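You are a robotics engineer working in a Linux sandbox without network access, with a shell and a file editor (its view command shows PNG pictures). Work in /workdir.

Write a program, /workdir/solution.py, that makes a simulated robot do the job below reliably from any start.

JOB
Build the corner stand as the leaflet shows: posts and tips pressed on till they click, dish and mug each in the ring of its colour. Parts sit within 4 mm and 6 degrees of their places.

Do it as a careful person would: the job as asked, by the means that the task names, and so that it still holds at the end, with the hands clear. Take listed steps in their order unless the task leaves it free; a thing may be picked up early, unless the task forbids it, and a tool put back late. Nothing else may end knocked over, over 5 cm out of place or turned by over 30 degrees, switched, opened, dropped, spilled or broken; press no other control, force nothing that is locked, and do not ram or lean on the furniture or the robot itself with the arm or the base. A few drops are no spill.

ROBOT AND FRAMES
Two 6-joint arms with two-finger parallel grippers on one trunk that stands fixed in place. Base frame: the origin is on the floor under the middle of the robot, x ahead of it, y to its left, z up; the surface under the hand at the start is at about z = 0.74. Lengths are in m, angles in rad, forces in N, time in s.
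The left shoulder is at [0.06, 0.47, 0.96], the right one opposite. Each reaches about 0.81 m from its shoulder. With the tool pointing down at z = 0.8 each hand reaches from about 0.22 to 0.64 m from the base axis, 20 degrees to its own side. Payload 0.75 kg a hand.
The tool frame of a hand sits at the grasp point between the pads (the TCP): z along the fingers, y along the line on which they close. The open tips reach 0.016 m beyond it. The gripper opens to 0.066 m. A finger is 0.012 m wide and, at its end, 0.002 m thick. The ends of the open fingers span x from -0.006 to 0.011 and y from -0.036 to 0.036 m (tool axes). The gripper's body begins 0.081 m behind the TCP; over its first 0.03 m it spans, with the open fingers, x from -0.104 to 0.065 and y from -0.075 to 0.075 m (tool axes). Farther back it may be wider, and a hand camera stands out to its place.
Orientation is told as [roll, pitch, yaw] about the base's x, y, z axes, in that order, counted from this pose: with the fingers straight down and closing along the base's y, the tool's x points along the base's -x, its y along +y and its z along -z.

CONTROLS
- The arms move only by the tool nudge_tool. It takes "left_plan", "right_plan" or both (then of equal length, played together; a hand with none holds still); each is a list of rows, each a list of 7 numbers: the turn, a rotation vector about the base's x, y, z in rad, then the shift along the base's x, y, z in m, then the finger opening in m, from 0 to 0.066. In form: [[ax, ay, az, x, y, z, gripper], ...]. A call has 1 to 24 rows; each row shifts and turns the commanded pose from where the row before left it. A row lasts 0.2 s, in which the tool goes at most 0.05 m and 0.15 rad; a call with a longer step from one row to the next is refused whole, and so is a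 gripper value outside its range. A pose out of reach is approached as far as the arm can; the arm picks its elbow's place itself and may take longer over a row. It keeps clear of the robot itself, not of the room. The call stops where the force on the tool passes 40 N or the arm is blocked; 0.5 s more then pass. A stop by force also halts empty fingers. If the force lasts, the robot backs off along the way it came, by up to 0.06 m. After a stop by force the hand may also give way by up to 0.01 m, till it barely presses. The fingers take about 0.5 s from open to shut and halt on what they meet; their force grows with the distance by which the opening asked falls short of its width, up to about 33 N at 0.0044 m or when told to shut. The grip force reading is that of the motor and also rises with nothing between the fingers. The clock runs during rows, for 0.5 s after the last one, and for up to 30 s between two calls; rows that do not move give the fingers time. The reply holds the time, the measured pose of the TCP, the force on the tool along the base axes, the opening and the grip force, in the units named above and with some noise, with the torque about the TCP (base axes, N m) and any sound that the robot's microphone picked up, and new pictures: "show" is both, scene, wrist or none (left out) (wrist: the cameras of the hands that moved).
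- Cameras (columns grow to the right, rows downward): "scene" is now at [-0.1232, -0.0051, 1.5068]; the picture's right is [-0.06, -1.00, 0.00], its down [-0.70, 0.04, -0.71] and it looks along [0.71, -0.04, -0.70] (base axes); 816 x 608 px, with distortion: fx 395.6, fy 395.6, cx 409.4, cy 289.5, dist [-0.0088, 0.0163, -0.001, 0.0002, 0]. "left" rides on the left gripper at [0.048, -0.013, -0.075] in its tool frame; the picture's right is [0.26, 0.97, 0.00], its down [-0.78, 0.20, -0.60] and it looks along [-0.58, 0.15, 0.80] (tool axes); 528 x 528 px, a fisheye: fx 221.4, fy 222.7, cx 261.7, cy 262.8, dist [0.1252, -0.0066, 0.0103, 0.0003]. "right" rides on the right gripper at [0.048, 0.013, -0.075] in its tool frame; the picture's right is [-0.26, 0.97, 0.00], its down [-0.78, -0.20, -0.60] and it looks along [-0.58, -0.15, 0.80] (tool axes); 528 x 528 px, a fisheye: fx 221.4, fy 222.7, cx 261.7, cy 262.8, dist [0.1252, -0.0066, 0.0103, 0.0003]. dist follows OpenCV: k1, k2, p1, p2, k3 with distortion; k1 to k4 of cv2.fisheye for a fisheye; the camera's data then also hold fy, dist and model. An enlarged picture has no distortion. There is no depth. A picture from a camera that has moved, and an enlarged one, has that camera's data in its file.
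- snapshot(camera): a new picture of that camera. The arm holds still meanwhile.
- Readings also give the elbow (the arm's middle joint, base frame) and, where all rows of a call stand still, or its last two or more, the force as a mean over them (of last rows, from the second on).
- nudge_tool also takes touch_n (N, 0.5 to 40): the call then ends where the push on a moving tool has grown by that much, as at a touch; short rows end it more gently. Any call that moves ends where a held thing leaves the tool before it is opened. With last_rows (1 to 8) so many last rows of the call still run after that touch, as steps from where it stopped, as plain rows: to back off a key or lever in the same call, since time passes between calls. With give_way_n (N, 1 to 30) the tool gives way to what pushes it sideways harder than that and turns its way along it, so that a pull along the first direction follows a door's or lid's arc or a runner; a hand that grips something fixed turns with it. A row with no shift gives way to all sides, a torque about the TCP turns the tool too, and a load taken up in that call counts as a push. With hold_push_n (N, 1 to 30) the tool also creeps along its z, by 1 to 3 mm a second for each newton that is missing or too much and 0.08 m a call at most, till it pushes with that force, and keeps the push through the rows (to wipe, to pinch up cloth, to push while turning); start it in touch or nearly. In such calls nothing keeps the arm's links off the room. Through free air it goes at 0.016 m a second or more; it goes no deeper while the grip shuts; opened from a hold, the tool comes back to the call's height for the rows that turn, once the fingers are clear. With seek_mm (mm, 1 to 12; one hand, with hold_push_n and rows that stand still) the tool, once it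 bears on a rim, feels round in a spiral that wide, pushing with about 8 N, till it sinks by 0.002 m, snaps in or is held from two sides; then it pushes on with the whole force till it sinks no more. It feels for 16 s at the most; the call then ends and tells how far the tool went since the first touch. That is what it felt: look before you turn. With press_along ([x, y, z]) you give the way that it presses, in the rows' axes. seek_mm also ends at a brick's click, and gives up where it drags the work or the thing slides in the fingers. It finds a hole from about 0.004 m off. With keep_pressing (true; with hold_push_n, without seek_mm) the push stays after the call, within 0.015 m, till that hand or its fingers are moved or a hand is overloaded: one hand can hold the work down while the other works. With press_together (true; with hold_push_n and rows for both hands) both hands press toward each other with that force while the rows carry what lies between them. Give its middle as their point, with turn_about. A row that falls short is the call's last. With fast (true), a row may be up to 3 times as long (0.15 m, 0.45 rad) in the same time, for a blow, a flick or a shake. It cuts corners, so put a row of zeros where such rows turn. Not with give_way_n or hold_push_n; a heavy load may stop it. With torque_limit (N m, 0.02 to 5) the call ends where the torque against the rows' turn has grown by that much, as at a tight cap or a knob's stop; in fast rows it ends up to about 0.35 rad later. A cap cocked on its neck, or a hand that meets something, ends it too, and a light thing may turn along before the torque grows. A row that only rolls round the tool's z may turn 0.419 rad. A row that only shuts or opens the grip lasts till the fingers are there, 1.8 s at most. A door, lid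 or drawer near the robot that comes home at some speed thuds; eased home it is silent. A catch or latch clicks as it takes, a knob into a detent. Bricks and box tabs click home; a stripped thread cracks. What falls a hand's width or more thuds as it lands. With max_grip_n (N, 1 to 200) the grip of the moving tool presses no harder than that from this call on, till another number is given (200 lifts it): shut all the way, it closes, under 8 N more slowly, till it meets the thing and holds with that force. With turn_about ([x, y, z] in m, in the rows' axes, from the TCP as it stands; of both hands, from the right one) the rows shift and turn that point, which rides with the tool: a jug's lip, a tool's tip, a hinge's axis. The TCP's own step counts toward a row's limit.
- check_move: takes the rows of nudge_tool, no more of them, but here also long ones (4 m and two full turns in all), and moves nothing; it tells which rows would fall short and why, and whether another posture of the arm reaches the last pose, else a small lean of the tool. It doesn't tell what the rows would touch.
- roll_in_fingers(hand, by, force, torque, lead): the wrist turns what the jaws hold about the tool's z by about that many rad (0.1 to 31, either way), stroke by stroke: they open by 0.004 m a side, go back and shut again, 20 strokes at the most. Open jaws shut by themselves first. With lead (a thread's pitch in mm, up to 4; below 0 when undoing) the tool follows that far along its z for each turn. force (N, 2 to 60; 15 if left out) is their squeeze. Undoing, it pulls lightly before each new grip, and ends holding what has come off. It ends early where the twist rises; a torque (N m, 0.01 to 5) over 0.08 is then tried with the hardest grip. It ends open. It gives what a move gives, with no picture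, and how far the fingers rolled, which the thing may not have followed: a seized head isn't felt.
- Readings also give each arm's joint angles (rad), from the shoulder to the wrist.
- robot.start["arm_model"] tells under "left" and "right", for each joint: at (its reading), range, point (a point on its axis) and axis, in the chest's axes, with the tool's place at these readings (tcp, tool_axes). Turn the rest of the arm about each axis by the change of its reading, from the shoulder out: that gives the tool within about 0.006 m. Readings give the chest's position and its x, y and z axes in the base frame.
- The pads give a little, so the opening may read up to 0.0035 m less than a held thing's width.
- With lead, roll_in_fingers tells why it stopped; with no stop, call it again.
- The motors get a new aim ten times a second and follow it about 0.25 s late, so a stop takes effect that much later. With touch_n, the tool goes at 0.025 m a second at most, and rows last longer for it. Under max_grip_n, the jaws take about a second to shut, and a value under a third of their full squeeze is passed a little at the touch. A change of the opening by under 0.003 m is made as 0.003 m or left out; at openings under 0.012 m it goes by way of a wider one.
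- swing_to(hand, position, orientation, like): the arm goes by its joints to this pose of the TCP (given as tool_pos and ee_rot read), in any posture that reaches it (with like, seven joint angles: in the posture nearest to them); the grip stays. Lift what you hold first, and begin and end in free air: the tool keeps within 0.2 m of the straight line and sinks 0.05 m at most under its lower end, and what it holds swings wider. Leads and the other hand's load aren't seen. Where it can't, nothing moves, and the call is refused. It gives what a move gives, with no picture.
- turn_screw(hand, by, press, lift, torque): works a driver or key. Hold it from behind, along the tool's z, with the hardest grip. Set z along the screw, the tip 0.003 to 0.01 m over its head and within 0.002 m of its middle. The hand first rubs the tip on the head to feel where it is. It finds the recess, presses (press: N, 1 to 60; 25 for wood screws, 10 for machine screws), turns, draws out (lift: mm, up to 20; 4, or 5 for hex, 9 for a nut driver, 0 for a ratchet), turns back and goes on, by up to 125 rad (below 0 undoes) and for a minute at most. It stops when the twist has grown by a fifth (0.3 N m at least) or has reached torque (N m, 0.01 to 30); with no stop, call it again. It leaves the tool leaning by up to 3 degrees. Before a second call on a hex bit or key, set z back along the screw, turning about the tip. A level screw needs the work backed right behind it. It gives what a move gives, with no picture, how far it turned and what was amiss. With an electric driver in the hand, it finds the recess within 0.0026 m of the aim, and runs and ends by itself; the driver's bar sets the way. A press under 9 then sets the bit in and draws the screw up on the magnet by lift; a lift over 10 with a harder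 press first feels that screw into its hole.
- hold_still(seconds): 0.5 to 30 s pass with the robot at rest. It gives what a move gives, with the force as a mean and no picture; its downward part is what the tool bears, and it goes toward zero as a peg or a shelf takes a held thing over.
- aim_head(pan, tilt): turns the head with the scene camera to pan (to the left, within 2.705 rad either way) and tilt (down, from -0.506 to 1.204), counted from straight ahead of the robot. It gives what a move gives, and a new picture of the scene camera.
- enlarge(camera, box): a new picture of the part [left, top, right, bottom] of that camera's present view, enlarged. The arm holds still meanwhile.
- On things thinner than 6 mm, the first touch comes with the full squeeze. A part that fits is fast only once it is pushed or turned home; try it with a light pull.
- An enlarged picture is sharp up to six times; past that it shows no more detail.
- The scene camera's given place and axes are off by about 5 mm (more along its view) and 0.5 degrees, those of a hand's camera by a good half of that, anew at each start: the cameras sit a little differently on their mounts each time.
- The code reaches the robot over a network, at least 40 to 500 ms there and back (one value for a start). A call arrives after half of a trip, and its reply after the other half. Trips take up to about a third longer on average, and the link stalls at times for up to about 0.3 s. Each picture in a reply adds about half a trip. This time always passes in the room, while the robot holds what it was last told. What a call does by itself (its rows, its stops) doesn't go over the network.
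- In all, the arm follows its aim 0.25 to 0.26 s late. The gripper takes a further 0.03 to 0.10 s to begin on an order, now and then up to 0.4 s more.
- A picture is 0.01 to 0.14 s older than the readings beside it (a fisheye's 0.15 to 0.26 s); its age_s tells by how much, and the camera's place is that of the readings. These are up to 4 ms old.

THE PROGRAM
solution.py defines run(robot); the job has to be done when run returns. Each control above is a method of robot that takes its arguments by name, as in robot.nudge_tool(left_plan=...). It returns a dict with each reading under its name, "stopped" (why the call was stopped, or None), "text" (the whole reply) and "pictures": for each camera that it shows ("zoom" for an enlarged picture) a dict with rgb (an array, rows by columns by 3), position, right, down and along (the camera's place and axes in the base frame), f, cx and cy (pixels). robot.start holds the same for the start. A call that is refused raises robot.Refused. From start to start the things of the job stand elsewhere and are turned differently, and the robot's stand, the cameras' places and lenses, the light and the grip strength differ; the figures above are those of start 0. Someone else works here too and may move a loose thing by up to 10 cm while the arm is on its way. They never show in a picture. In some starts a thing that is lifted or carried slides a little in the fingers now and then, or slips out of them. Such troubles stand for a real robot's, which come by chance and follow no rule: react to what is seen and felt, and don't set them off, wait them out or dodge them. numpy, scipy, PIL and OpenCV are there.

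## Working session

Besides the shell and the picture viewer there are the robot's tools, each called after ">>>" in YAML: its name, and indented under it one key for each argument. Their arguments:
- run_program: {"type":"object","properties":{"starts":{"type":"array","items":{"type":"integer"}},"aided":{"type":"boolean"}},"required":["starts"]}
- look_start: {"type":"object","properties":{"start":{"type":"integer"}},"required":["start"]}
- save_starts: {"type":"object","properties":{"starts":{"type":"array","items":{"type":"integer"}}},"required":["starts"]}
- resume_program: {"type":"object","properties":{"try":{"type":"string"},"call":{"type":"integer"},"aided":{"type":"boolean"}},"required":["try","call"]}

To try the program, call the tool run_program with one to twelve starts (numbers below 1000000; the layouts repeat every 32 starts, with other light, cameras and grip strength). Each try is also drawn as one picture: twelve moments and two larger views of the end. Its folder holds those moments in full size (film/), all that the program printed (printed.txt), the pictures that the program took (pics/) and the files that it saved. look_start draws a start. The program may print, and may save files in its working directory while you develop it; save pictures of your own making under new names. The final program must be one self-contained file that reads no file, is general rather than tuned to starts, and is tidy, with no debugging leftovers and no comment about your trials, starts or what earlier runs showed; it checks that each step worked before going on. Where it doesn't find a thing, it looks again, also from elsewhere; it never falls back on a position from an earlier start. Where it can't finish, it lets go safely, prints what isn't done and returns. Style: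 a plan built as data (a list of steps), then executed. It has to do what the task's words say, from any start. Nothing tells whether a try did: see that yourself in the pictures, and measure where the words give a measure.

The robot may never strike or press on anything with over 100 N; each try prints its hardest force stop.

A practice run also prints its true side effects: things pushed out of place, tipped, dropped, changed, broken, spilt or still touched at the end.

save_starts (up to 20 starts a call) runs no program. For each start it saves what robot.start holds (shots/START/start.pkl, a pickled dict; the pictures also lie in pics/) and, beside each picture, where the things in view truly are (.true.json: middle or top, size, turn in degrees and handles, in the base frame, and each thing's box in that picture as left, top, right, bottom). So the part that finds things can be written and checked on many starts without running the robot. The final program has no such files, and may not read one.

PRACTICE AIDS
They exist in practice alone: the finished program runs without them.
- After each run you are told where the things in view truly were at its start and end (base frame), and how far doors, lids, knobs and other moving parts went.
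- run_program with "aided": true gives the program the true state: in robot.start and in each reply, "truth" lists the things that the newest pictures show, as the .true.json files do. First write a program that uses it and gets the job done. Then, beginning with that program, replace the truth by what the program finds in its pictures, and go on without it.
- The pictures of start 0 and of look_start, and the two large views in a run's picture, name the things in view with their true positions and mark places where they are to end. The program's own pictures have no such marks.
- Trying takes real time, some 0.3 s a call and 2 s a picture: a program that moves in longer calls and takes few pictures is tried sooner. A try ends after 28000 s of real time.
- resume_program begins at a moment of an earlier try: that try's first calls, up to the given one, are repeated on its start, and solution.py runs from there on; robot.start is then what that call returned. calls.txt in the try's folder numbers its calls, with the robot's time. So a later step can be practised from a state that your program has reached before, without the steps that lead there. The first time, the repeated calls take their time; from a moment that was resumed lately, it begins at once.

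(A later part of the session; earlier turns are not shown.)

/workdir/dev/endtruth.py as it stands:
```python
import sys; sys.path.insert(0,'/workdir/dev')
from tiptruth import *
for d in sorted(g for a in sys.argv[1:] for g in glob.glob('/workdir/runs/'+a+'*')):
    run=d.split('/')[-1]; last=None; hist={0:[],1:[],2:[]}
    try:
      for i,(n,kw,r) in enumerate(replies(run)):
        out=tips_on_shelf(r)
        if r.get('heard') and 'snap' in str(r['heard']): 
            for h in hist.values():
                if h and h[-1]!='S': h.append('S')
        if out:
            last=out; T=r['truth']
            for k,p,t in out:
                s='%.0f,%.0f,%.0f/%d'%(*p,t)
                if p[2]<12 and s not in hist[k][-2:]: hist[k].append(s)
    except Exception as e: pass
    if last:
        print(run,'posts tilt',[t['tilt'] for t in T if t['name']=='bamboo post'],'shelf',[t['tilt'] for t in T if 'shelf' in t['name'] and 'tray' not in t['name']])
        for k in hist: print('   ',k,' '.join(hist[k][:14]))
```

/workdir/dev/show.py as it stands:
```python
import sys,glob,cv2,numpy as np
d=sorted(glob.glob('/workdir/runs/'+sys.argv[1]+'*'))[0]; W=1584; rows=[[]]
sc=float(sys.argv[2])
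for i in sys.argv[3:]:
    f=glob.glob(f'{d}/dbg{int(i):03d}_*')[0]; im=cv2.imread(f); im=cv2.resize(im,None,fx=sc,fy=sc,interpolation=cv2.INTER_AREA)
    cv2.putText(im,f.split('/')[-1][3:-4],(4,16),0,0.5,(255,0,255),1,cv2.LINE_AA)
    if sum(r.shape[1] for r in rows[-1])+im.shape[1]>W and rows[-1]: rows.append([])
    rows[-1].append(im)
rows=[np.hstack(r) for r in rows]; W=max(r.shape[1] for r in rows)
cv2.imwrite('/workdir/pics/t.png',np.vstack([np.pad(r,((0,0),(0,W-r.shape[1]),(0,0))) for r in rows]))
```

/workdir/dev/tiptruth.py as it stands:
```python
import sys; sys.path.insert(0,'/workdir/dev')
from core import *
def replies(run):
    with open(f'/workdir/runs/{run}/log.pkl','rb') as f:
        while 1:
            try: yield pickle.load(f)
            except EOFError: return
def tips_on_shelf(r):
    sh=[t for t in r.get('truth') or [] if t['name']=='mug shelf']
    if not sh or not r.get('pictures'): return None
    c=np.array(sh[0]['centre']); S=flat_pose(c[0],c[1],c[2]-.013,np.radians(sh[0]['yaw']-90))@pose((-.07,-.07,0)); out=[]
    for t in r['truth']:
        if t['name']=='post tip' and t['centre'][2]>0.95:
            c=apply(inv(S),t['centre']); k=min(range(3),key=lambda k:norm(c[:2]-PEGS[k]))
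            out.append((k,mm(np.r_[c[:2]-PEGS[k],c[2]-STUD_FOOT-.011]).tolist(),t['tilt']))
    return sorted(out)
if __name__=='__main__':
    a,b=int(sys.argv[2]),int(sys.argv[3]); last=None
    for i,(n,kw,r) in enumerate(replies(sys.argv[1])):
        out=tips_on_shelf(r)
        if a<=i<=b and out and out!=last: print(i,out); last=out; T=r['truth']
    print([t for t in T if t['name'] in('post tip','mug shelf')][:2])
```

```bash
cd /workdir && cat dev/brief.sh && bash dev/brief.sh 036_start20 | head -80; python3 dev/endtruth.py 036
```

```text
#!/bin/bash
# brief.sh RUNPREFIX : compact log
for d in $(ls -d /workdir/runs/$1 2>/dev/null || ls -d /workdir/runs/$1*); do echo "== $d"; python3 - $d <<'PY'
import sys,re
last=''; out=[]; qs=[]
def flush():
    global qs
    if out: print(' | '.join(out)+('  minq %.2f/%.2f n%d'%(min(q[0] for q in qs),min(q[1] for q in qs),len(qs)) if qs else '')); out.clear()
    qs=[]
L=open(sys.argv[1]+'/dev.log').read().split('\n')
for i,l in enumerate(L):
    m=re.match(r'\s*(\d+)\s+(\d+)\s+(.*)',l)
    if not m:
        if l: flush(); print(l)
        continue
    n,t,r=m.groups(); r=re.sub(r'\s+',' ',r).replace('[ ','[')
    if r.startswith('look#'):
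        q=re.search(r"q \[([^\]]+)\]",r).group(1).split(); qs.append([float(x) for x in q]); last=r.split()[0][4:]
    elif r.startswith('ROUTE'): flush(); m=re.match(r'ROUTE (.*) on the .* (left|right) cost ([\d.]+) lean (\S+)',r); out.append('%s t%s %s %s %s c%s l%s'%(n,t,last,*[g for g in (m[1],m[2][0],m[3],m[4])]))
    elif r.startswith('PUSH'): out.append('PUSH '+r.split()[2][0]+r.split()[6])
    elif r.startswith('deliver'): out.append(r.split()[1])
    elif r.startswith('down'): v=re.search(r'\[([^\]]*)\]',r).group(1).split(); out.append('d(%.1f,%s)'%((float(v[0])**2+float(v[1])**2)**.5,v[2]))
    elif r.startswith('heard'):
        nx=re.search(r'press ([\d.]+)',L[i+1]); out.append(r[6:]+('@'+nx[1] if nx else ''))
    elif r.startswith(('PRINT','STOPPED','Traceback','end','ASIDE')): out.append('**%s %s %s'%(n,last,r)); flush()
flush()
PY
done
== /workdir/runs/036_start20
37 t270 #4 post l c0.9 l0.60 | seat | d(4.3,52.4) | **58 #7 PRINT Trouble: the left camera does not show the things near it where expected  minq 0.68/0.72 n3
seat | d(9.7,31.) | **72 #8 PRINT Trouble: the left camera does not show the things near it where expected  minq 0.60/0.83 n1
seat | d(3.1,34.) | **86 #9 PRINT Trouble: the left camera does not show the things near it where expected  minq 0.68/0.71 n1
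stop  minq 0.61/0.76 n2
109 t423 #11 post l c2.3 l0.80 | seat | d(4.4,57.3) | **123 #14 PRINT Trouble: the left camera does not show the base where expected  minq 0.71/0.70 n3
seat | d(7.7,28.4) | **137 #15 PRINT Trouble: the left camera does not show the things near it where expected  minq 0.47/0.90 n1
seat | d(9.5,33.6) | **151 #16 PRINT Trouble: the left camera does not show the things near it where expected  minq 0.61/0.76 n1
stop  minq 0.65/0.87 n2
175 t579 #18 post l c0.2 l0.40 | seat | d(1.8,48.3) | **192 #21 PRINT Trouble: the left camera does not show the things near it where expected  minq 0.68/0.68 n3
seat | d(7.0,30.5) | **206 #22 PRINT Trouble: the left camera does not show the things near it where expected  minq 0.57/0.75 n1
seat | d(7.5,29.6) | **220 #23 PRINT Trouble: the left camera does not show the things near it where expected  minq 0.68/0.79 n1
stop  minq 0.75/0.71 n2
243 t730 #25 post l c0.2 l0.30 | seat | d(1.4,48.2) | **257 #28 PRINT Trouble: the left camera does not show the things near it where expected  minq 0.65/0.73 n3
seat | d(2.8,32.8) | **271 #29 PRINT Trouble: the left camera does not show the things near it where expected  minq 0.72/0.81 n1
stop | **304 #31 PRINT Not done: post on the base, post on the base, post on the base, soap shelf on the base, dish on the soap shelf, post on the soap shelf, post on the soap shelf, post on the soap shelf, mug shelf on the soap shelf, tip on the mug shelf, tip on the mug shelf, tip on the mug shelf, mug on the mug shelf  minq 0.71/0.81 n2
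**304 #31 end
036_start1 posts tilt [0, 0, 0, 0, 0, 0] shelf [0, 0]
    0 0,0,5/5 0,-1,4/5 S 0,0,0/0 S 1,0,1/0 1,0,0/0 S 0,-1,0/0
    1 -1,-0,5/3 S -1,-0,0/0 0,-0,0/0 0,-0,1/0 S 0,-0,0/0 0,-2,0/0
    2 -0,1,6/1 0,0,5/0 S 0,1,0/0 -0,0,0/0
036_start17 posts tilt [0, 0, 0, 0] shelf [0, 0]
    0 0,0,5/3 S 0,0,0/0 -0,0,0/0 1,1,5/4 1,-1,0/0 -0,-1,0/0 0,0,0/0 -1,-0,0/0 1,-1,0/0 -1,-0,1/0 1,2,9/7 -0,1,4/3 0,0,3/2
    1 7,1,4/27 9,3,3/34 7,2,3/42 7,2,3/44 7,2,3/46 8,2,3/47 7,2,3/47 8,2,3/48 -5,-14,7/66 8,4,1/53 7,4,3/49 8,3,3/49 8,3,4/47 8,3,3/48
    2 
036_start26 posts tilt [0, 0, 0, 0] shelf [0, 0]
    0 2,0,5/5 S -0,-0,0/0 0,-1,1/0 0,-1,0/0 S -0,-0,0/0 0,-1,0/0 S -0,-0,0/0 1,0,0/0
    1 -0,-2,4/1 S -0,-2,0/0 -0,-1,0/0 S 0,-0,0/0
    2 -1,-0,4/7 -2,1,4/7 S -0,0,0/0 1,0,0/0
036_start29 posts tilt [0, 0, 0, 0] shelf [0, 0]
    0 -0,2,5/9 -1,2,5/9 S -0,1,0/0 0,-0,1/0 0,-0,0/0 1,1,0/0 S 0,-0,1/0 0,-0,0/0 S -1,-0,0/0
    1 0,-0,6/1 0,-1,6/1 0,-1,5/0 0,-0,5/1 S 0,-0,0/0 -0,0,0/0 0,-1,0/0 S -1,-1,0/0
    2 -3,-1,6/11 -3,-1,5/12 -2,-1,5/12 S -0,1,0/0 -0,-0,0/0
036_start3 posts tilt [0, 0, 0, 0] shelf [0, 0]
    0 1,-0,5/1 S 1,-0,0/0 S -0,-0,0/0 1,-0,0/0 S -0,-0,0/0 1,-0,0/0
    1 0,-0,5/1 S 0,-0,0/0 0,-0,1/0 S 0,-0,0/0 -1,-0,0/0
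    2 -1,-0,6/2 -2,-0,6/3 -2,-0,5/3 -1,-0,5/3 S -1,-0,0/0 -2,-0,0/0
036_start30 posts tilt [0, 0, 0, 0, 0] shelf [0, 0]
    0 1,-1,4/2 -0,1,4/2 S -0,-0,0/0 1,-0,0/0 S -0,-0,0/0 1,-0,0/0 -0,1,0/0 -0,1,1/0 -0,-0,0/0 S 1,-0,0/0 -0,-0,1/0
    1 1,-2,10/1 0,-0,2/1 S 0,-0,0/0 S 1,-0,0/0 0,-0,0/0 0,-1,0/0
    2 -0,0,6/3 -0,0,5/3 -0,-1,5/3 S -0,-1,0/0 -1,-1,0/0
036_start5 posts tilt [0, 0, 0, 0] shelf [0, 0]
    0 -0,1,7/3 -0,1,6/3 -0,1,5/3 S -0,1,0/0 -0,-0,0/0 S -0,1,0/0 -1,-0,0/0 -0,-0,0/0 -0,-0,1/0 S -0,1,0/0 -0,1,1/0
    1 0,-0,5/1 -1,-0,5/1 S -1,-0,0/0 S
    2 -1,0,6/1 -0,0,5/2 -0,0,4/1 S -0,0,0/0
```

```bash
cd /workdir && cat src/e_arm.py && cat dev/runner.py
```

```text
# ----------------------------------------------------------------------------
# The arms
# ----------------------------------------------------------------------------

OPEN = 0.066
ROW_SHIFT, ROW_TURN, MAX_ROWS = 0.045, 0.135, 24
FINGERS_DOWN = about(Y, np.pi)

# Waist, shoulder, elbow, forearm roll, wrist and tool roll: all zero with the arm stretched straight ahead.
JOINT_AXES = (Z, Y, Y, X, Y, X)
JOINT_LOW = np.array([-2.0, -2.7, 0.45, -2.9, 0.22, -2.9])
JOINT_HIGH = np.array([2.0, -0.17, 2.7, 2.9, 2.12, 2.9])
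SLACK = np.array([1.4, 11.0, 5.0, 2.2, 2.8, 1.8]) * 1e-3  # half of each joint's friction band, rad
STIFFNESS = np.array([76.0, 295.0, 295.0, 62.0, 125.0, 10.0])  # of each joint's motor, N m per rad


def leaning(heading, lean):
    """The tool's pose with the fingers leaning from straight down toward a heading."""
    return about(Z, heading) @ about(Y, -np.asarray(lean)) @ FINGERS_DOWN


class Linkage:
    """The kinematics of an arm."""

    def __init__(self, model, chest):
        joints = np.array([*np.array(model["point"])[[1, 3, 5]], model["tcp"]]) + chest
        self.shoulder = joints[0]
        self.upper, self.fore, self.hand = norm(np.diff(joints, axis=0), axis=1)

    def frames(self, joints):
        """The frame at each joint, and last that of the tool."""
        frames = [pose(self.shoulder)]
        for axis, angle, length in zip(JOINT_AXES, joints.T, (0, self.upper, self.fore, 0, 0, self.hand)):
            frames.append(frames[-1] @ about(axis, angle) @ pose((length, 0, 0)))
        return frames[:-1] + [frames[-1] @ about(Y, np.pi / 2)]

    def tool(self, joints):
        return self.frames(joints)[-1]

    def joints(self, tools, least_bend=0.0):
        """The joint angles for poses of the tool; a pose out of reach is drawn in toward the shoulder."""
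        x, y, z = (tools[..., :3, 3] - self.hand * tools[..., :3, Z] - self.shoulder).T
        cosine = (x * x + y * y + z * z - self.upper ** 2 - self.fore ** 2) / (2 * self.upper * self.fore)
        waist, bend = np.arctan2(y, x), np.arccos(np.clip(cosine, -1, np.cos(least_bend)))
        pitch = -np.arctan2(z, np.hypot(x, y)) - np.arctan2(np.sin(bend), self.upper / self.fore + np.cos(bend))
        wrist = about(Y, -pitch - bend) @ about(Z, -waist) @ tools @ about(Y, -np.pi / 2)
        return np.stack([waist, pitch, bend, np.arctan2(wrist[..., 1, 0], -wrist[..., 2, 0]),
                         np.arccos(np.clip(wrist[..., 0, 0], -1, 1)),
                         np.arctan2(wrist[..., 0, 1], wrist[..., 0, 2])], -1)

    def jacobian(self, joints, point=(0, 0, 0)):
        """How a point of the tool moves and turns with each joint."""
        *frames, tool = self.frames(joints)
        axes = np.array([frame[:3, axis] for frame, axis in zip(frames, JOINT_AXES)])
        return np.vstack([np.cross(axes, apply(tool, point) - np.array(frames)[:, :3, 3]).T, axes.T])


class Arm:
    """One arm. Its `pose` is where the tool truly is: the readings, corrected by what the cameras saw."""

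    def __init__(self, robot, name):
        self.robot, self.name, self.side = robot, name, 1 if name == "left" else -1
        self.linkage = Linkage(robot.start["arm_model"][name], np.array(robot.start["chest position"]))
        # The errors of the readings: in the joints, in the shoulder's place, in the tool's frame,
        # and one in the tool's frame that wanders as the arm moves.
        self.error, self.wander = np.zeros(21), spread(0.0012, 0.007)
        self.covariance = block_diag(np.diag(np.square([0.025, 0.01, 0.015, 0.06, 0.03, 0.03, 0.008, 0.008, 0.003])),
                                     spread(0.003, 0.012), self.wander)
        self.hand, self.limbs = (Thing(kind, pose(), hand_solids(self.side, OPEN)) for kind in ("hand", "limbs"))
        self.held, self.clicked, self.joints, self.bad_postures = None, False, np.zeros(6), []
        self.read(robot.start)
        self.camera = Rig(inv(self.pose) @ camera_pose(robot.start["pictures"][name]))
        # The motors' aim lies beyond the joints by a sag, and by the friction band on the side last taken up.
        self.aim, self.sag, self.slack, self.opening = self.joints, np.zeros(6), np.zeros(6), OPEN

    @property
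    def pose(self):
        return self.hand.pose

    def reading(self, name):
        return np.array(self.reply[f"{self.name}_{name}"], float)

    def listen(self, reply):
        self.clicked |= "snap" in str(reply.get("heard"))

    def read(self, reply):
        self.reply = reply
        self.listen(reply)
        axes = Rotation.from_euler("xyz", self.reading("ee_rot")).as_matrix()
        joints = self.linkage.joints(pose(self.reading("tool_pos"), axes) @ FINGERS_DOWN)
        kept = np.exp(-norm(joints - self.joints))
        fade = np.r_[np.ones(15), np.full(6, kept)]
        self.error, self.covariance = fade * self.error, np.outer(fade, fade) * self.covariance
        self.covariance[15:, 15:] += (1 - kept ** 2) * self.wander
        self.joints, self.gap = joints, float(self.reading("finger_gap"))
        before, self.hand.pose = self.pose, self.true_pose(joints)
        if self.held:
            self.held.pose = self.pose @ inv(before) @ self.held.pose
        self.hand.reshape(hand_solids(self.side, self.gap))
        self.limbs.reshape(limb_solids([frame[:3, 3] for frame in self.linkage.frames(joints + self.error[:6])[1:4]]))

    def tool_error(self):
        return twisted(pose(), self.error[9:15] + self.error[15:])

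    def true_pose(self, joints):
        return pose(self.error[6:9]) @ self.linkage.tool(joints + self.error[:6]) @ self.tool_error()

    def joints_for(self, goals, least_bend=0.0):
        tools = pose(-self.error[6:9]) @ goals @ inv(self.tool_error())
        return self.linkage.joints(tools, least_bend + self.error[2]) - self.error[:6]

    def heading(self, point):
        x, y, _ = point - self.linkage.shoulder
        return np.arctan2(y, x)

    def bringing(self, frame, height):
        """The tool's pose that brings the held part to a height over a frame."""
        return raised(frame, height) @ inv(self.held.pose) @ self.pose

    def error_slopes(self):
        axes = block_diag(self.pose[:3, :3], self.pose[:3, :3])
        return np.hstack([self.linkage.jacobian(self.joints + self.error[:6]), np.eye(6, 3), axes, axes])

    def doubt(self):
        """The covariance of the tool's true pose."""
        slopes = self.error_slopes()
        return slopes @ self.covariance @ slopes.T + spread(0.0002, 0.001)

    def looseness(self, slide):
        """The covariance of the held thing's pose; it slides between the pads more readily than across them."""
        axes, lever = self.pose[:3, :3], self.held.place - self.pose[:3, 3]
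        carry = np.block([[axes, np.cross(axes.T, lever).T], [np.zeros((3, 3)), axes]])
        return carry @ np.diag(np.square([slide, 0.0007, slide, 0.025, 20 * slide, 0.025])) @ carry.T

    def learn(self, doubt_left):
        """Takes over a pose of the hand that was found in a picture."""
        slopes, doubt = self.error_slopes(), self.doubt()
        gain = self.covariance @ slopes.T @ inv(doubt)
        for _ in range(3):
            self.error = self.error + gain @ twist_between(self.true_pose(self.joints), self.pose)
        self.error[15:] += slopes[:, 15:].T @ twist_between(self.true_pose(self.joints), self.pose)
        self.covariance = self.covariance - gain @ (doubt - doubt_left) @ gain.T

    def play(self, aims, free=True):
        """Leads the motors' aim through a list of joint angles."""
        rows, before = [], self.joints
        for aim in aims:
            twist = twist_between(self.linkage.tool(self.aim), self.linkage.tool(aim))
            count = int(max(norm(twist[:3]) / ROW_SHIFT, norm(twist[3:]) / ROW_TURN)) + 1
            rows += [[*map(float, np.roll(twist / count, 3)), float(self.opening)]] * count
            self.aim = aim
        for first in range(0, len(rows), MAX_ROWS):
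            self.read(self.robot.nudge_tool(**{f"{self.name}_plan": rows[first:first + MAX_ROWS]}))
            stop = self.reply["stopped"] or next((key for key in self.reply if "out of reach" in key), None)
            if stop:
                self.aim, self.slack = self.joints + self.sag + self.strain(), np.zeros(6)
                raise Trouble(f"the {self.name} arm stopped: {stop}")
        if free:
            lag, moved = self.aim - self.joints - self.sag, self.joints - before
            excess = lag - np.where(moved * self.slack > 0.002, self.slack * SLACK, np.clip(lag, -SLACK, SLACK))
            self.sag = self.sag + excess * (1.0 if norm(moved) > 0.15 else 0.5)

    def strain(self):
        """How far the motors' aim lies beyond the joints, going by the force that is read."""
        load = np.r_[self.reading("ft_force"), self.reading("torque")]
        return -self.linkage.jacobian(self.joints).T @ load / STIFFNESS

    def aims_along(self, path):
        """The aims that lead through a list of joint angles, with each joint's friction band taken up."""
        aims = []
        for joints, target in zip([self.joints, *path], path):
            self.slack = np.where(abs(target - joints) > 2e-4, np.sign(target - joints), self.slack)
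            aims.append(target + self.sag + self.slack * SLACK)
        return aims

    def follow(self, path, free=True):
        """Goes through a list of joint angles and comes to rest gently."""
        *path, last, end = [self.joints, *path]
        self.play(self.aims_along([*path, last, *easing(last, end)][1:]), free)

    def move(self, goal, stride=0.02, free=True):
        """Goes to a true pose along a straight line."""
        twist = twist_between(self.pose, goal)
        count = int(max(norm(twist[:3]) / stride, norm(twist[3:]) / 0.08)) + 1
        line = np.array([twisted(self.pose, twist * k / count) for k in range(1, count + 1)])
        path = self.joints_for(line, JOINT_LOW[2] - 0.05)
        if abs(np.diff([self.joints, *path], axis=0)).max() > 0.8:
            raise Trouble(f"the {self.name} wrist cannot follow a straight line here")
        self.follow(path, free)

    def settle(self, goal, point, across=0.0007, angle=0.025, tries=4):
        """Brings a point of the tool to where it would be at the goal, as nearly as a few small steps can."""
        tolerance = np.array([across, across, 0.002, angle, angle, angle])
        for _ in range(tries):
            miss = twist_between(self.pose @ pose(point), goal @ pose(point))
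            if norm(miss[:2]) < across and (abs(miss) < tolerance).all():
                return
            jacobian = self.linkage.jacobian(self.joints + self.error[:6], point)
            step = self.least_step(jacobian / tolerance[:, None], miss / tolerance)
            self.play(easing(self.aim, np.where(step == 0, self.aim, self.aims_along([self.joints + step])[0])))

    def least_step(self, jacobian, miss):
        """The joints' step for a small miss; a joint turns back through its friction band only if it must."""
        choices = []
        for still in itertools.product((False, True), repeat=2):
            moving, step = ~np.array([False, *still, False, False, False]), np.zeros(6)
            step[moving] = np.linalg.lstsq(jacobian[:, moving], miss, rcond=None)[0]
            scatter = moving * (0.0003 + 0.15 * abs(step) + 0.1 * SLACK * abs(np.sign(step) - self.slack))
            choices.append((norm(jacobian @ step - miss) ** 2 + norm(jacobian * scatter) ** 2, step))
        return min(choices, key=lambda choice: choice[0])[1]

    def press(self, goal, point, forces, least=0.0):
        """Presses down at a point of the tool with one force after the other, and keeps the tool straight over the goal.

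        It ends early after a click, once the least force is reached, or where the tool sinks well below the goal.
        """
        def held():
            return self.joints_for(raised(goal, self.pose[2, 3] - goal[2, 3]))

        trim = np.zeros(6)
        for force in forces:
            levers = -self.linkage.jacobian(self.joints + self.error[:6], point)[Z]
            self.slack = np.clip(levers / 0.05, -1, 1) * (force > 0)
            aim = held() + self.sag + self.slack * SLACK + trim + force * levers / STIFFNESS
            self.play(np.linspace(self.aim, aim, 4)[1:], free=False)
            LOG("press", self, force, goal)
            if (self.clicked and force >= least) or self.pose[2, 3] < goal[2, 3] - 0.007:
                return
            trim += 0.5 * (held() - self.joints)

    def grip(self, opening):
        self.opening = opening
        self.rest()

    def rest(self):
        self.play([self.aim], free=False)


def easing(start, end):
    return [start + share * (end - start) for share in (0.6, 0.9, 1.0)]
import sys,time,io,traceback; sys.path.insert(0,'/workdir/dev')
import core
from core import *
from tiptruth import tips_on_shelf
class P(pickle.Pickler):
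    def persistent_id(s,o): return 'robot' if isinstance(o,Rec) else None
def run(robot):
    cv2.setNumThreads(1)
    cfg=json.load(open('/workdir/dev/cfg.json')); rec=Rec(robot); out=open('dev.log','w'); t0=time.time(); S=dict(n=0,truth=[],base=0)
    def say(*a): print('%3d %4.0f'%(rec.n+S['base'],time.time()-t0),*a,file=out,flush=True)
    put=rec._put
    def _put(name,kw,r):
        if r.get('truth') and r.get('pictures'): S['truth']=r['truth']
        if r.get('heard'): say('   heard',r['heard'])
        if r.get('stopped'): say('   STOPPED',r['stopped'])
        put(name,kw,r); rec._last=r
    rec._put=_put
    NAMES={'marble stand base':'base','bamboo post':'post','post tip':'tip','round soap dish':'dish','tooth mug':'mug'}
    def err(t):
        if t is None: return None
        c=[(np.array(u['centre']),u) for u in S['truth'] if NAMES.get(u['name'],u['name'])==t.kind]
        if not c: return None
        mid=apply(t.pose,{'base':(.07,.07,.016),'soap shelf':(.07,.07,.0145),'mug shelf':(.07,.07,.013),'dish':(0,0,.0115),'mug':(0,0,.037)}.get(t.kind,t.middle))
        p,u=min(c,key=lambda a:norm(a[0]-mid)); return mid-p,u
    def LOG(tag,*a):
        if tag=='camera': say(tag,a[0],mm(a[1]),'q%.2f'%a[2][0])
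        elif tag=='found':
            if a[1]>0.2: e=err(a[2]); say(tag,a[0],'%.2f'%a[1],a[2].centre.round(3),'axis',a[2].pose[:3,2].round(1),mm(e[0]) if e else '')
        elif tag=='recheck':
            if a[1]<0.45: say(tag,a[0].kind,'q%.2f share%.2f'%a[1:])
        elif tag=='look':
            sc,arm,part,views,subjects,starts,q=a; S['n']+=1; E=all_edges(views,sc.bodies,subjects)
            for e in E: e.search(3)
            if cfg.get('dump'):
                keep=[(v.rgb,v.gradients) for v in views]
                for v in views: v.rgb=cv2.imencode('.png',v.rgb.astype(np.uint8))[1]; v.gradients={}
                with open('look%03d.pk'%S['n'],'wb') as f: P(f).dump((sc,arm,part,views,subjects))
                for v,(a_,b_) in zip(views,keep): v.rgb,v.gradients=a_,b_
            ims=[draw(v,E) for v in views]; ims=[cv2.resize(im,(int(im.shape[1]*528/im.shape[0]),528)) for im in ims]
            cv2.imwrite('dbg%03d_%s.jpg'%(S['n'],part.kind.replace(' ','') if part else 'x'),np.hstack(ims)[...,::-1],[1,92])
            e=err(part); eb=err((sc.of_kind('base') or [None])[0])
            rel=''
            if part and part.in_hand: rel=' inhand '+str(mm(twist_between(inv(starts[arm.hand])@starts[part],inv(arm.pose)@part.pose)))
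            elif part: rel=' part '+str(mm(twist_between(starts[part],part.pose)[:3]))
            say('  look#%d'%S['n'],'q',np.round(q,2),'hand',mm(twist_between(starts[arm.hand],arm.pose)),rel,*(['err',mm(e[0]-eb[0]),'tilt',e[1]['tilt']] if e and eb else []))
        elif tag=='route':
            r=a[1]; g=inv(r.part.pose)@r.tool; say('ROUTE',r.part.kind+'(aside)'*bool(r.ghosts),'on the x',r.arm.name,'cost %.1f lean %.2f w%.0f'%(r.cost,np.arccos(np.clip(-r.tool[2,2],-1,1)),r.width*1e3),r.part.place.round(3),r.arm.joints_for(r.tool).round(2))
        elif tag=='push': r=a[0]; say(' PUSH',r.part.kind,r.arm.name,'cost %.1f lean %.2f'%(r.cost,np.arccos(-r.tool[2,2])),r.arm.joints_for(r.tool).round(2))
        elif tag=='grasp': arm,part,g=a; say('  grasp miss',mm(twist_between(part.pose@g,arm.pose)))
        elif tag=='deliver': arm,f,seated=a; say(' deliver','seat' if seated else 'stop',f[:3,3].round(3),'gap %.1f'%(arm.gap*1e3),arm.joints_for(f@inv(arm.held.pose)@arm.pose).round(2))
        elif tag in('hover','down'): part,seat=a[-2:]; say('  '+tag,mm(twist_between(seat,part.pose)))
        elif tag=='press': arm,f,st=a; say('  press',f,mm(twist_between(st,arm.pose)),'F',arm.reading('ft_force'))
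        elif tag=='state':
            b=a[0]
            keep,b.troubles=b.troubles,None
            with open('state%03d.pk'%(rec.n+S['base']),'wb') as f: P(f).dump((b,rec.start))
            b.troubles=keep
            if cfg.get('steps') and 13-len(b.to_do())>=cfg['steps']: raise SystemExit
        elif tag=='truth':
            if S['truth'] or a: say('  TRUTH',tips_on_shelf(rec.snapshot(camera='scene')),*a)
        else: say(tag,*a)
    core.LOG=LOG; core.print=lambda *a:(say('PRINT',*a),print(*a))
    if cfg.get('patch'): exec(open('/workdir/dev/patch.py').read(),core.__dict__)
    try:
        if robot.start.get('time')==0: core.run(rec)
        else:
            def when(run,call): return next(float(l.split()[1]) for l in open(glob.glob('/workdir/runs/%s*/calls.txt'%run)[0]) if l.split()[0]==str(call))
            cfg['resume']=min(cfg['resume'],key=lambda c:abs(when(c[0],c[-1])-robot.start['time'])); S['base']=cfg['resume'][1]; say('resumed',cfg['resume'])
            u=pickle.Unpickler(open(glob.glob('/workdir/runs/%s/state%03d.pk'%tuple(cfg['resume'][:2]))[0],'rb')); u.persistent_load=lambda p:rec
            b,rec.start=u.load(); upgrade(b); S['base']=cfg['resume'][-1]; cfg['rec']=rec; cfg['now']=robot.start; b.troubles=(Trouble,rec.Refused); (core.experiment(b,cfg) if cfg.get('experiment') else b.build())
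    except SystemExit: pass
    except Exception:
        say(traceback.format_exc()); print('CRASH',traceback.format_exc()[-300:])
    say('end')
```

```bash
cd /workdir && sed -n 1,75p runs/036_start20/dev.log | cut -c1-200 && python3 dev/show.py 036_start20 0.7 5 6 7 8 9 13 14
```

```text
  6   14 camera left [-3.2 -2.4  0.2  0.1 -0.  -0.2] q0.93
  7   15 camera right [ 1.3  2.6 -1.1 -0.1 -0.   0.1] q0.94
 12   29 found tray 0.87 [ 0.484 -0.119  0.746] axis [0. 0. 1.] 
 12   30 found tray 0.72 [0.501 0.376 0.745] axis [0. 0. 1.] 
 12   34 found leaflet 0.76 [0.757 0.153 0.874] axis [0. 0. 1.] 
 12   98 found soap shelf 0.91 [0.398 0.371 0.759] axis [-0.  0.  1.] [-8.1  4.5  0.5]
 12  101 found mug shelf 0.86 [0.563 0.37  0.758] axis [-0.  0.  1.] [-12.4   3.2  -0. ]
 12  102 found base 0.53 [0.505 0.156 0.758] axis [ 0. -0.  1.] [0.7 0.9 0. ]
 12  116 found post 0.85 [ 0.514 -0.177  0.792] axis [0. 0. 1.] [-4.4  6.2  0. ]
 12  117 found post 0.87 [ 0.449 -0.177  0.792] axis [ 0. -0.  1.] [-4.1  6.3  0. ]
 12  118 found post 0.82 [ 0.449 -0.067  0.792] axis [-0.  0.  1.] [-4.7  6.3  0. ]
 12  119 found post 0.89 [ 0.514 -0.067  0.792] axis [ 0. -0.  1.] [-5.2  6.   0. ]
 12  119 found post 0.78 [ 0.449 -0.122  0.792] axis [-0.  0.  1.] [-4.9  6.3  0. ]
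 12  120 found post 0.84 [ 0.514 -0.122  0.792] axis [0. 0. 1.] [-5.4  5.9  0. ]
 12  125 found mug 0.71 [ 0.701 -0.162  0.778] axis [ 0. -0.  1.] [-5.6  6.  -0. ]
 12  132 found dish 0.80 [ 0.609 -0.058  0.758] axis [ 0. -0.  1.] [-4.9  5.6 -0.5]
 16  211 found tip 0.92 [ 0.359 -0.162  0.756] axis [-0. -0.  1.] [-3.5  5.9  0. ]
 16  211 found tip 0.85 [0.439 0.008 0.751] axis [ 0. -0.  1.] [-4.1  5.9 -0. ]
 16  211 found tip 0.75 [ 0.351 -0.039  0.756] axis [0. 0. 1.] [-3.9  5.6  0. ]
 25  238   look#1 q [0.79 1.  ] hand [-0.   3.3  2.   1.4 -2.9 -5.5] 
 28  244   look#2 q [0.8 1. ] hand [ 0.4 -1.1 -4.   0.6 -0.2 -0.5] 
 34  259   look#3 q [0.85 1.  ] hand [-3.8 -0.4 -1.4 -0.9  3.3 -1.3] 
 37  266   look#4 q [0.83 1.  ] hand [ 2.4 -2.2  0.6  0.2  0.9 -0. ] 
 37  270 ROUTE post on the x left cost 0.9 lean 0.60 w18 [ 0.451 -0.067  0.745] [-0.9  -0.42  0.77 -0.17  0.66  0.15]
 43  285   look#5 q [0.89 0.82] hand [-0.4 -1.6  0.1  0.5 -0.5 -0. ]  part [-0.1  0.2  0. ] err [-13.2   5.1  -0. ] tilt 0
 46  290   look#6 q [0.85 0.83] hand [ 0.2  0.2  0.2  0.1 -0.1 -0. ]  part [ 0.1 -0.3 -0. ] err [-13.1   4.8  -0. ] tilt 0
 52  296   grasp miss [ 0.4  0.2 -0.1 -0.2 -0.   0.1]
 54  300  deliver seat [0.585 0.191 0.76 ] gap 16.3 [-0.56 -0.66  1.19  0.48  0.59 -0.96]
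 58  308   look#7 q [0.68 0.72] hand [-0.6  0.5  1.2 -0.3 -0.2 -0.4]  inhand [-1.4 -0.5  0.3  0.4 -0.6 -0.3] err [-12.2   4.5   0.1] tilt 2
 58  308   down [ 3.4 -2.6 52.4 -0.6 -1.3 -0.2]
 58  308 PRINT Trouble: the left camera does not show the things near it where expected
 67  325  deliver seat [0.586 0.19  0.76 ] gap 16.3 [-0.39 -0.67  1.19 -0.55  0.57  0.74]
 72  339   look#8 q [0.6  0.83] hand [ 0.1  1.   1.3 -0.  -0.4  0.2]  inhand [-1.1 -0.4 -0.5  0.2 -0.1 -0.2] err [-12.4   3.6   0.4] tilt 2
 72  339   down [-9.3 -2.8 31.   0.4  1.9 -1. ]
 72  339 PRINT Trouble: the left camera does not show the things near it where expected
 81  356  deliver seat [0.586 0.19  0.76 ] gap 16.3 [-0.64 -0.51  0.9   0.59  1.02 -1.48]
 86  370   look#9 q [0.68 0.71] hand [ 1.2  0.9 -0.1 -0.1 -0.2 -0.5]  inhand [ 0.3 -0.3  0.5  0.1 -0.1 -0.1] err [-13.7   3.9   1.3] tilt 1
 86  370   down [-3.  -0.8 34.   1.   0.2 -1.4]
 86  370 PRINT Trouble: the left camera does not show the things near it where expected
 95  388  deliver stop [0.47 0.06 0.74] gap 16.3 [-0.58 -0.5   0.94 -0.73  1.04  1.5 ]
100  404   look#10 q [0.62 0.76] hand [ 0.8  0.5 -0.3  0.1 -0.4  0.3]  inhand [ 0.4  0.   2.7 -0.3 -0.1  0.2] err [-11.2   4.1  -0.2] tilt 3
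104  411   look#11 q [0.61 0.76] hand [-0.  -0.  -0.2 -0.  -0.   0. ]  inhand [-0.1  0.  -0.3 -0.1 -0.   0.1] err [-11.4   3.9   0.1] tilt 1
107  417   press 0 [-0.3  0.2 -0.   0.   0.1 -0.1] F [ 0.4 -0.9  0.2]
109  423 ROUTE post on the x left cost 2.3 lean 0.80 w18 [ 0.517 -0.069  0.745] [-0.86 -0.33  0.68  0.1   0.46 -0.27]
112  429   look#12 q [0.86 0.85] hand [ 1.4 -1.1  1.3  0.1 -0.2 -0.1]  part [-0.5  0.7 -0. ] err [-13.2   5.   -0. ] tilt 0
115  435   look#13 q [0.84 0.92] hand [ 0.2  0.2 -0.1  0.  -0.  -0.1]  part [ 0.8 -0.6 -0. ] err [-12.3   4.4  -0. ] tilt 0
117  438   grasp miss [-0.4 -0.1  1.4 -0.   0.1  0.3]
119  442  deliver seat [0.586 0.19  0.76 ] gap 16.3 [-0.69 -0.52  1.    0.89  0.99 -1.76]
123  453   look#14 q [0.71 0.7 ] hand [ 0.4  0.9  0.2  0.3  0.1 -0.1]  inhand [-2.  -0.6  1.   0.1 -1.  -0.8] err [-12.3   5.6  -0.8] tilt 4
123  453   down [ 4.4 -0.2 57.3 -0.1 -2.3  0.3]
123  453 PRINT Trouble: the left camera does not show the base where expected
132  471  deliver seat [0.586 0.19  0.76 ] gap 16.3 [-0.26 -0.54  1.05 -1.02  0.93  1.61]
137  486   look#15 q [0.47 0.9 ] hand [ 2.7  2.6 -2.6 -0.8 -0.3 -0.9]  inhand [-1.9 -0.5  1.   1.5 -0.1  0.4] err [-9.7  5.8 -3.7] tilt 3
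137  486   down [-7.3  2.3 28.4  0.8  2.2 -0.4]
137  486 PRINT Trouble: the left camera does not show the things near it where expected
146  504  deliver seat [0.586 0.19  0.76 ] gap 16.3 [-0.59 -0.69  1.34  1.08  0.45 -1.56]
151  519   look#16 q [0.61 0.76] hand [-0.2  0.8  0.1  0.1  0.  -0.2]  inhand [-1.8 -0.4  0.7  0.4 -0.8 -0.3] err [-12.4   4.3  -0.5] tilt 1
151  519   down [-7.1 -6.3 33.6  0.3  0.7 -1.7]
151  519 PRINT Trouble: the left camera does not show the things near it where expected
160  540  deliver stop [0.375 0.075 0.74 ] gap 16.3 [-1.14 -0.43  0.9   0.69  1.52 -2.22]
165  559   look#17 q [0.65 0.88] hand [ 1.7  1.7 -0.4  0.5 -0.6 -0.1]  inhand [ 6.7 -0.8  3.5  0.4  2.7 -0.7] err [-7.9  3.5 -8. ] tilt 4
169  566   look#18 q [0.69 0.87] hand [-0.4  0.1 -0.2 -0.  -0.5  0. ]  inhand [-0.   0.  -0.1 -0.  -0.   0. ] err [-9.   3.4 -7.9] tilt 5
173  572   press 0 [ 0.2  0.1 -1.3 -0.3 -0.1 -0. ] F [ 1.9 -3.4 -1.7]
175  579 ROUTE post on the x left cost 0.2 lean 0.40 w18 [0.47  0.061 0.74 ] [-0.76 -0.63  1.12 -0.06  0.72 -0.06]
178  588   look#19 q [0.79 0.79] hand [ 0.5 -0.9  0.5  0.1 -0.  -0.1]  part [0.3 0.  0. ] err [-10.9   3.6  -0. ] tilt 0
181  591   look#20 q [0.78 0.81] hand [ 0.8 -0.6  0.3  0.3  0.  -0.1]  part [ 0.8 -1.2 -0. ] err [-9.8  0.9 -0. ] tilt 0
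186  597   grasp miss [-1.   0.1 -3.3 -0.2 -0.1 -0.1]
188  600  deliver seat [0.586 0.19  0.76 ] gap 16.3 [-0.49 -0.61  1.03  0.05  0.78 -0.31]
192  608   look#21 q [0.68 0.68] hand [-0.8  0.3  0.8 -0.4  0.   0.1]  inhand [-1.6  0.5  0.  -0.5 -0.4  0.2] err [-12.1   4.5  -0.2] tilt 1
192  608   down [ 0.5  1.7 48.3  0.1 -0.3  0.2]
192  608 PRINT Trouble: the left camera does not show the things near it where expected
201  625  deliver seat [0.586 0.19  0.76 ] gap 16.3 [-0.42 -0.59  0.99 -0.28  0.83  0.48]
206  640   look#22 q [0.57 0.75] hand [ 0.   0.4  0.3 -0.3 -0.1  0. ]  inhand [-1.8  0.8  0.3 -1.3 -0.8 -0.2] err [-11.7   3.9   0.2] tilt 1
206  640   down [-6.9 -0.9 30.5  0.3  1.5 -0.3]
206  640 PRINT Trouble: the left camera does not show the things near it where expected
```

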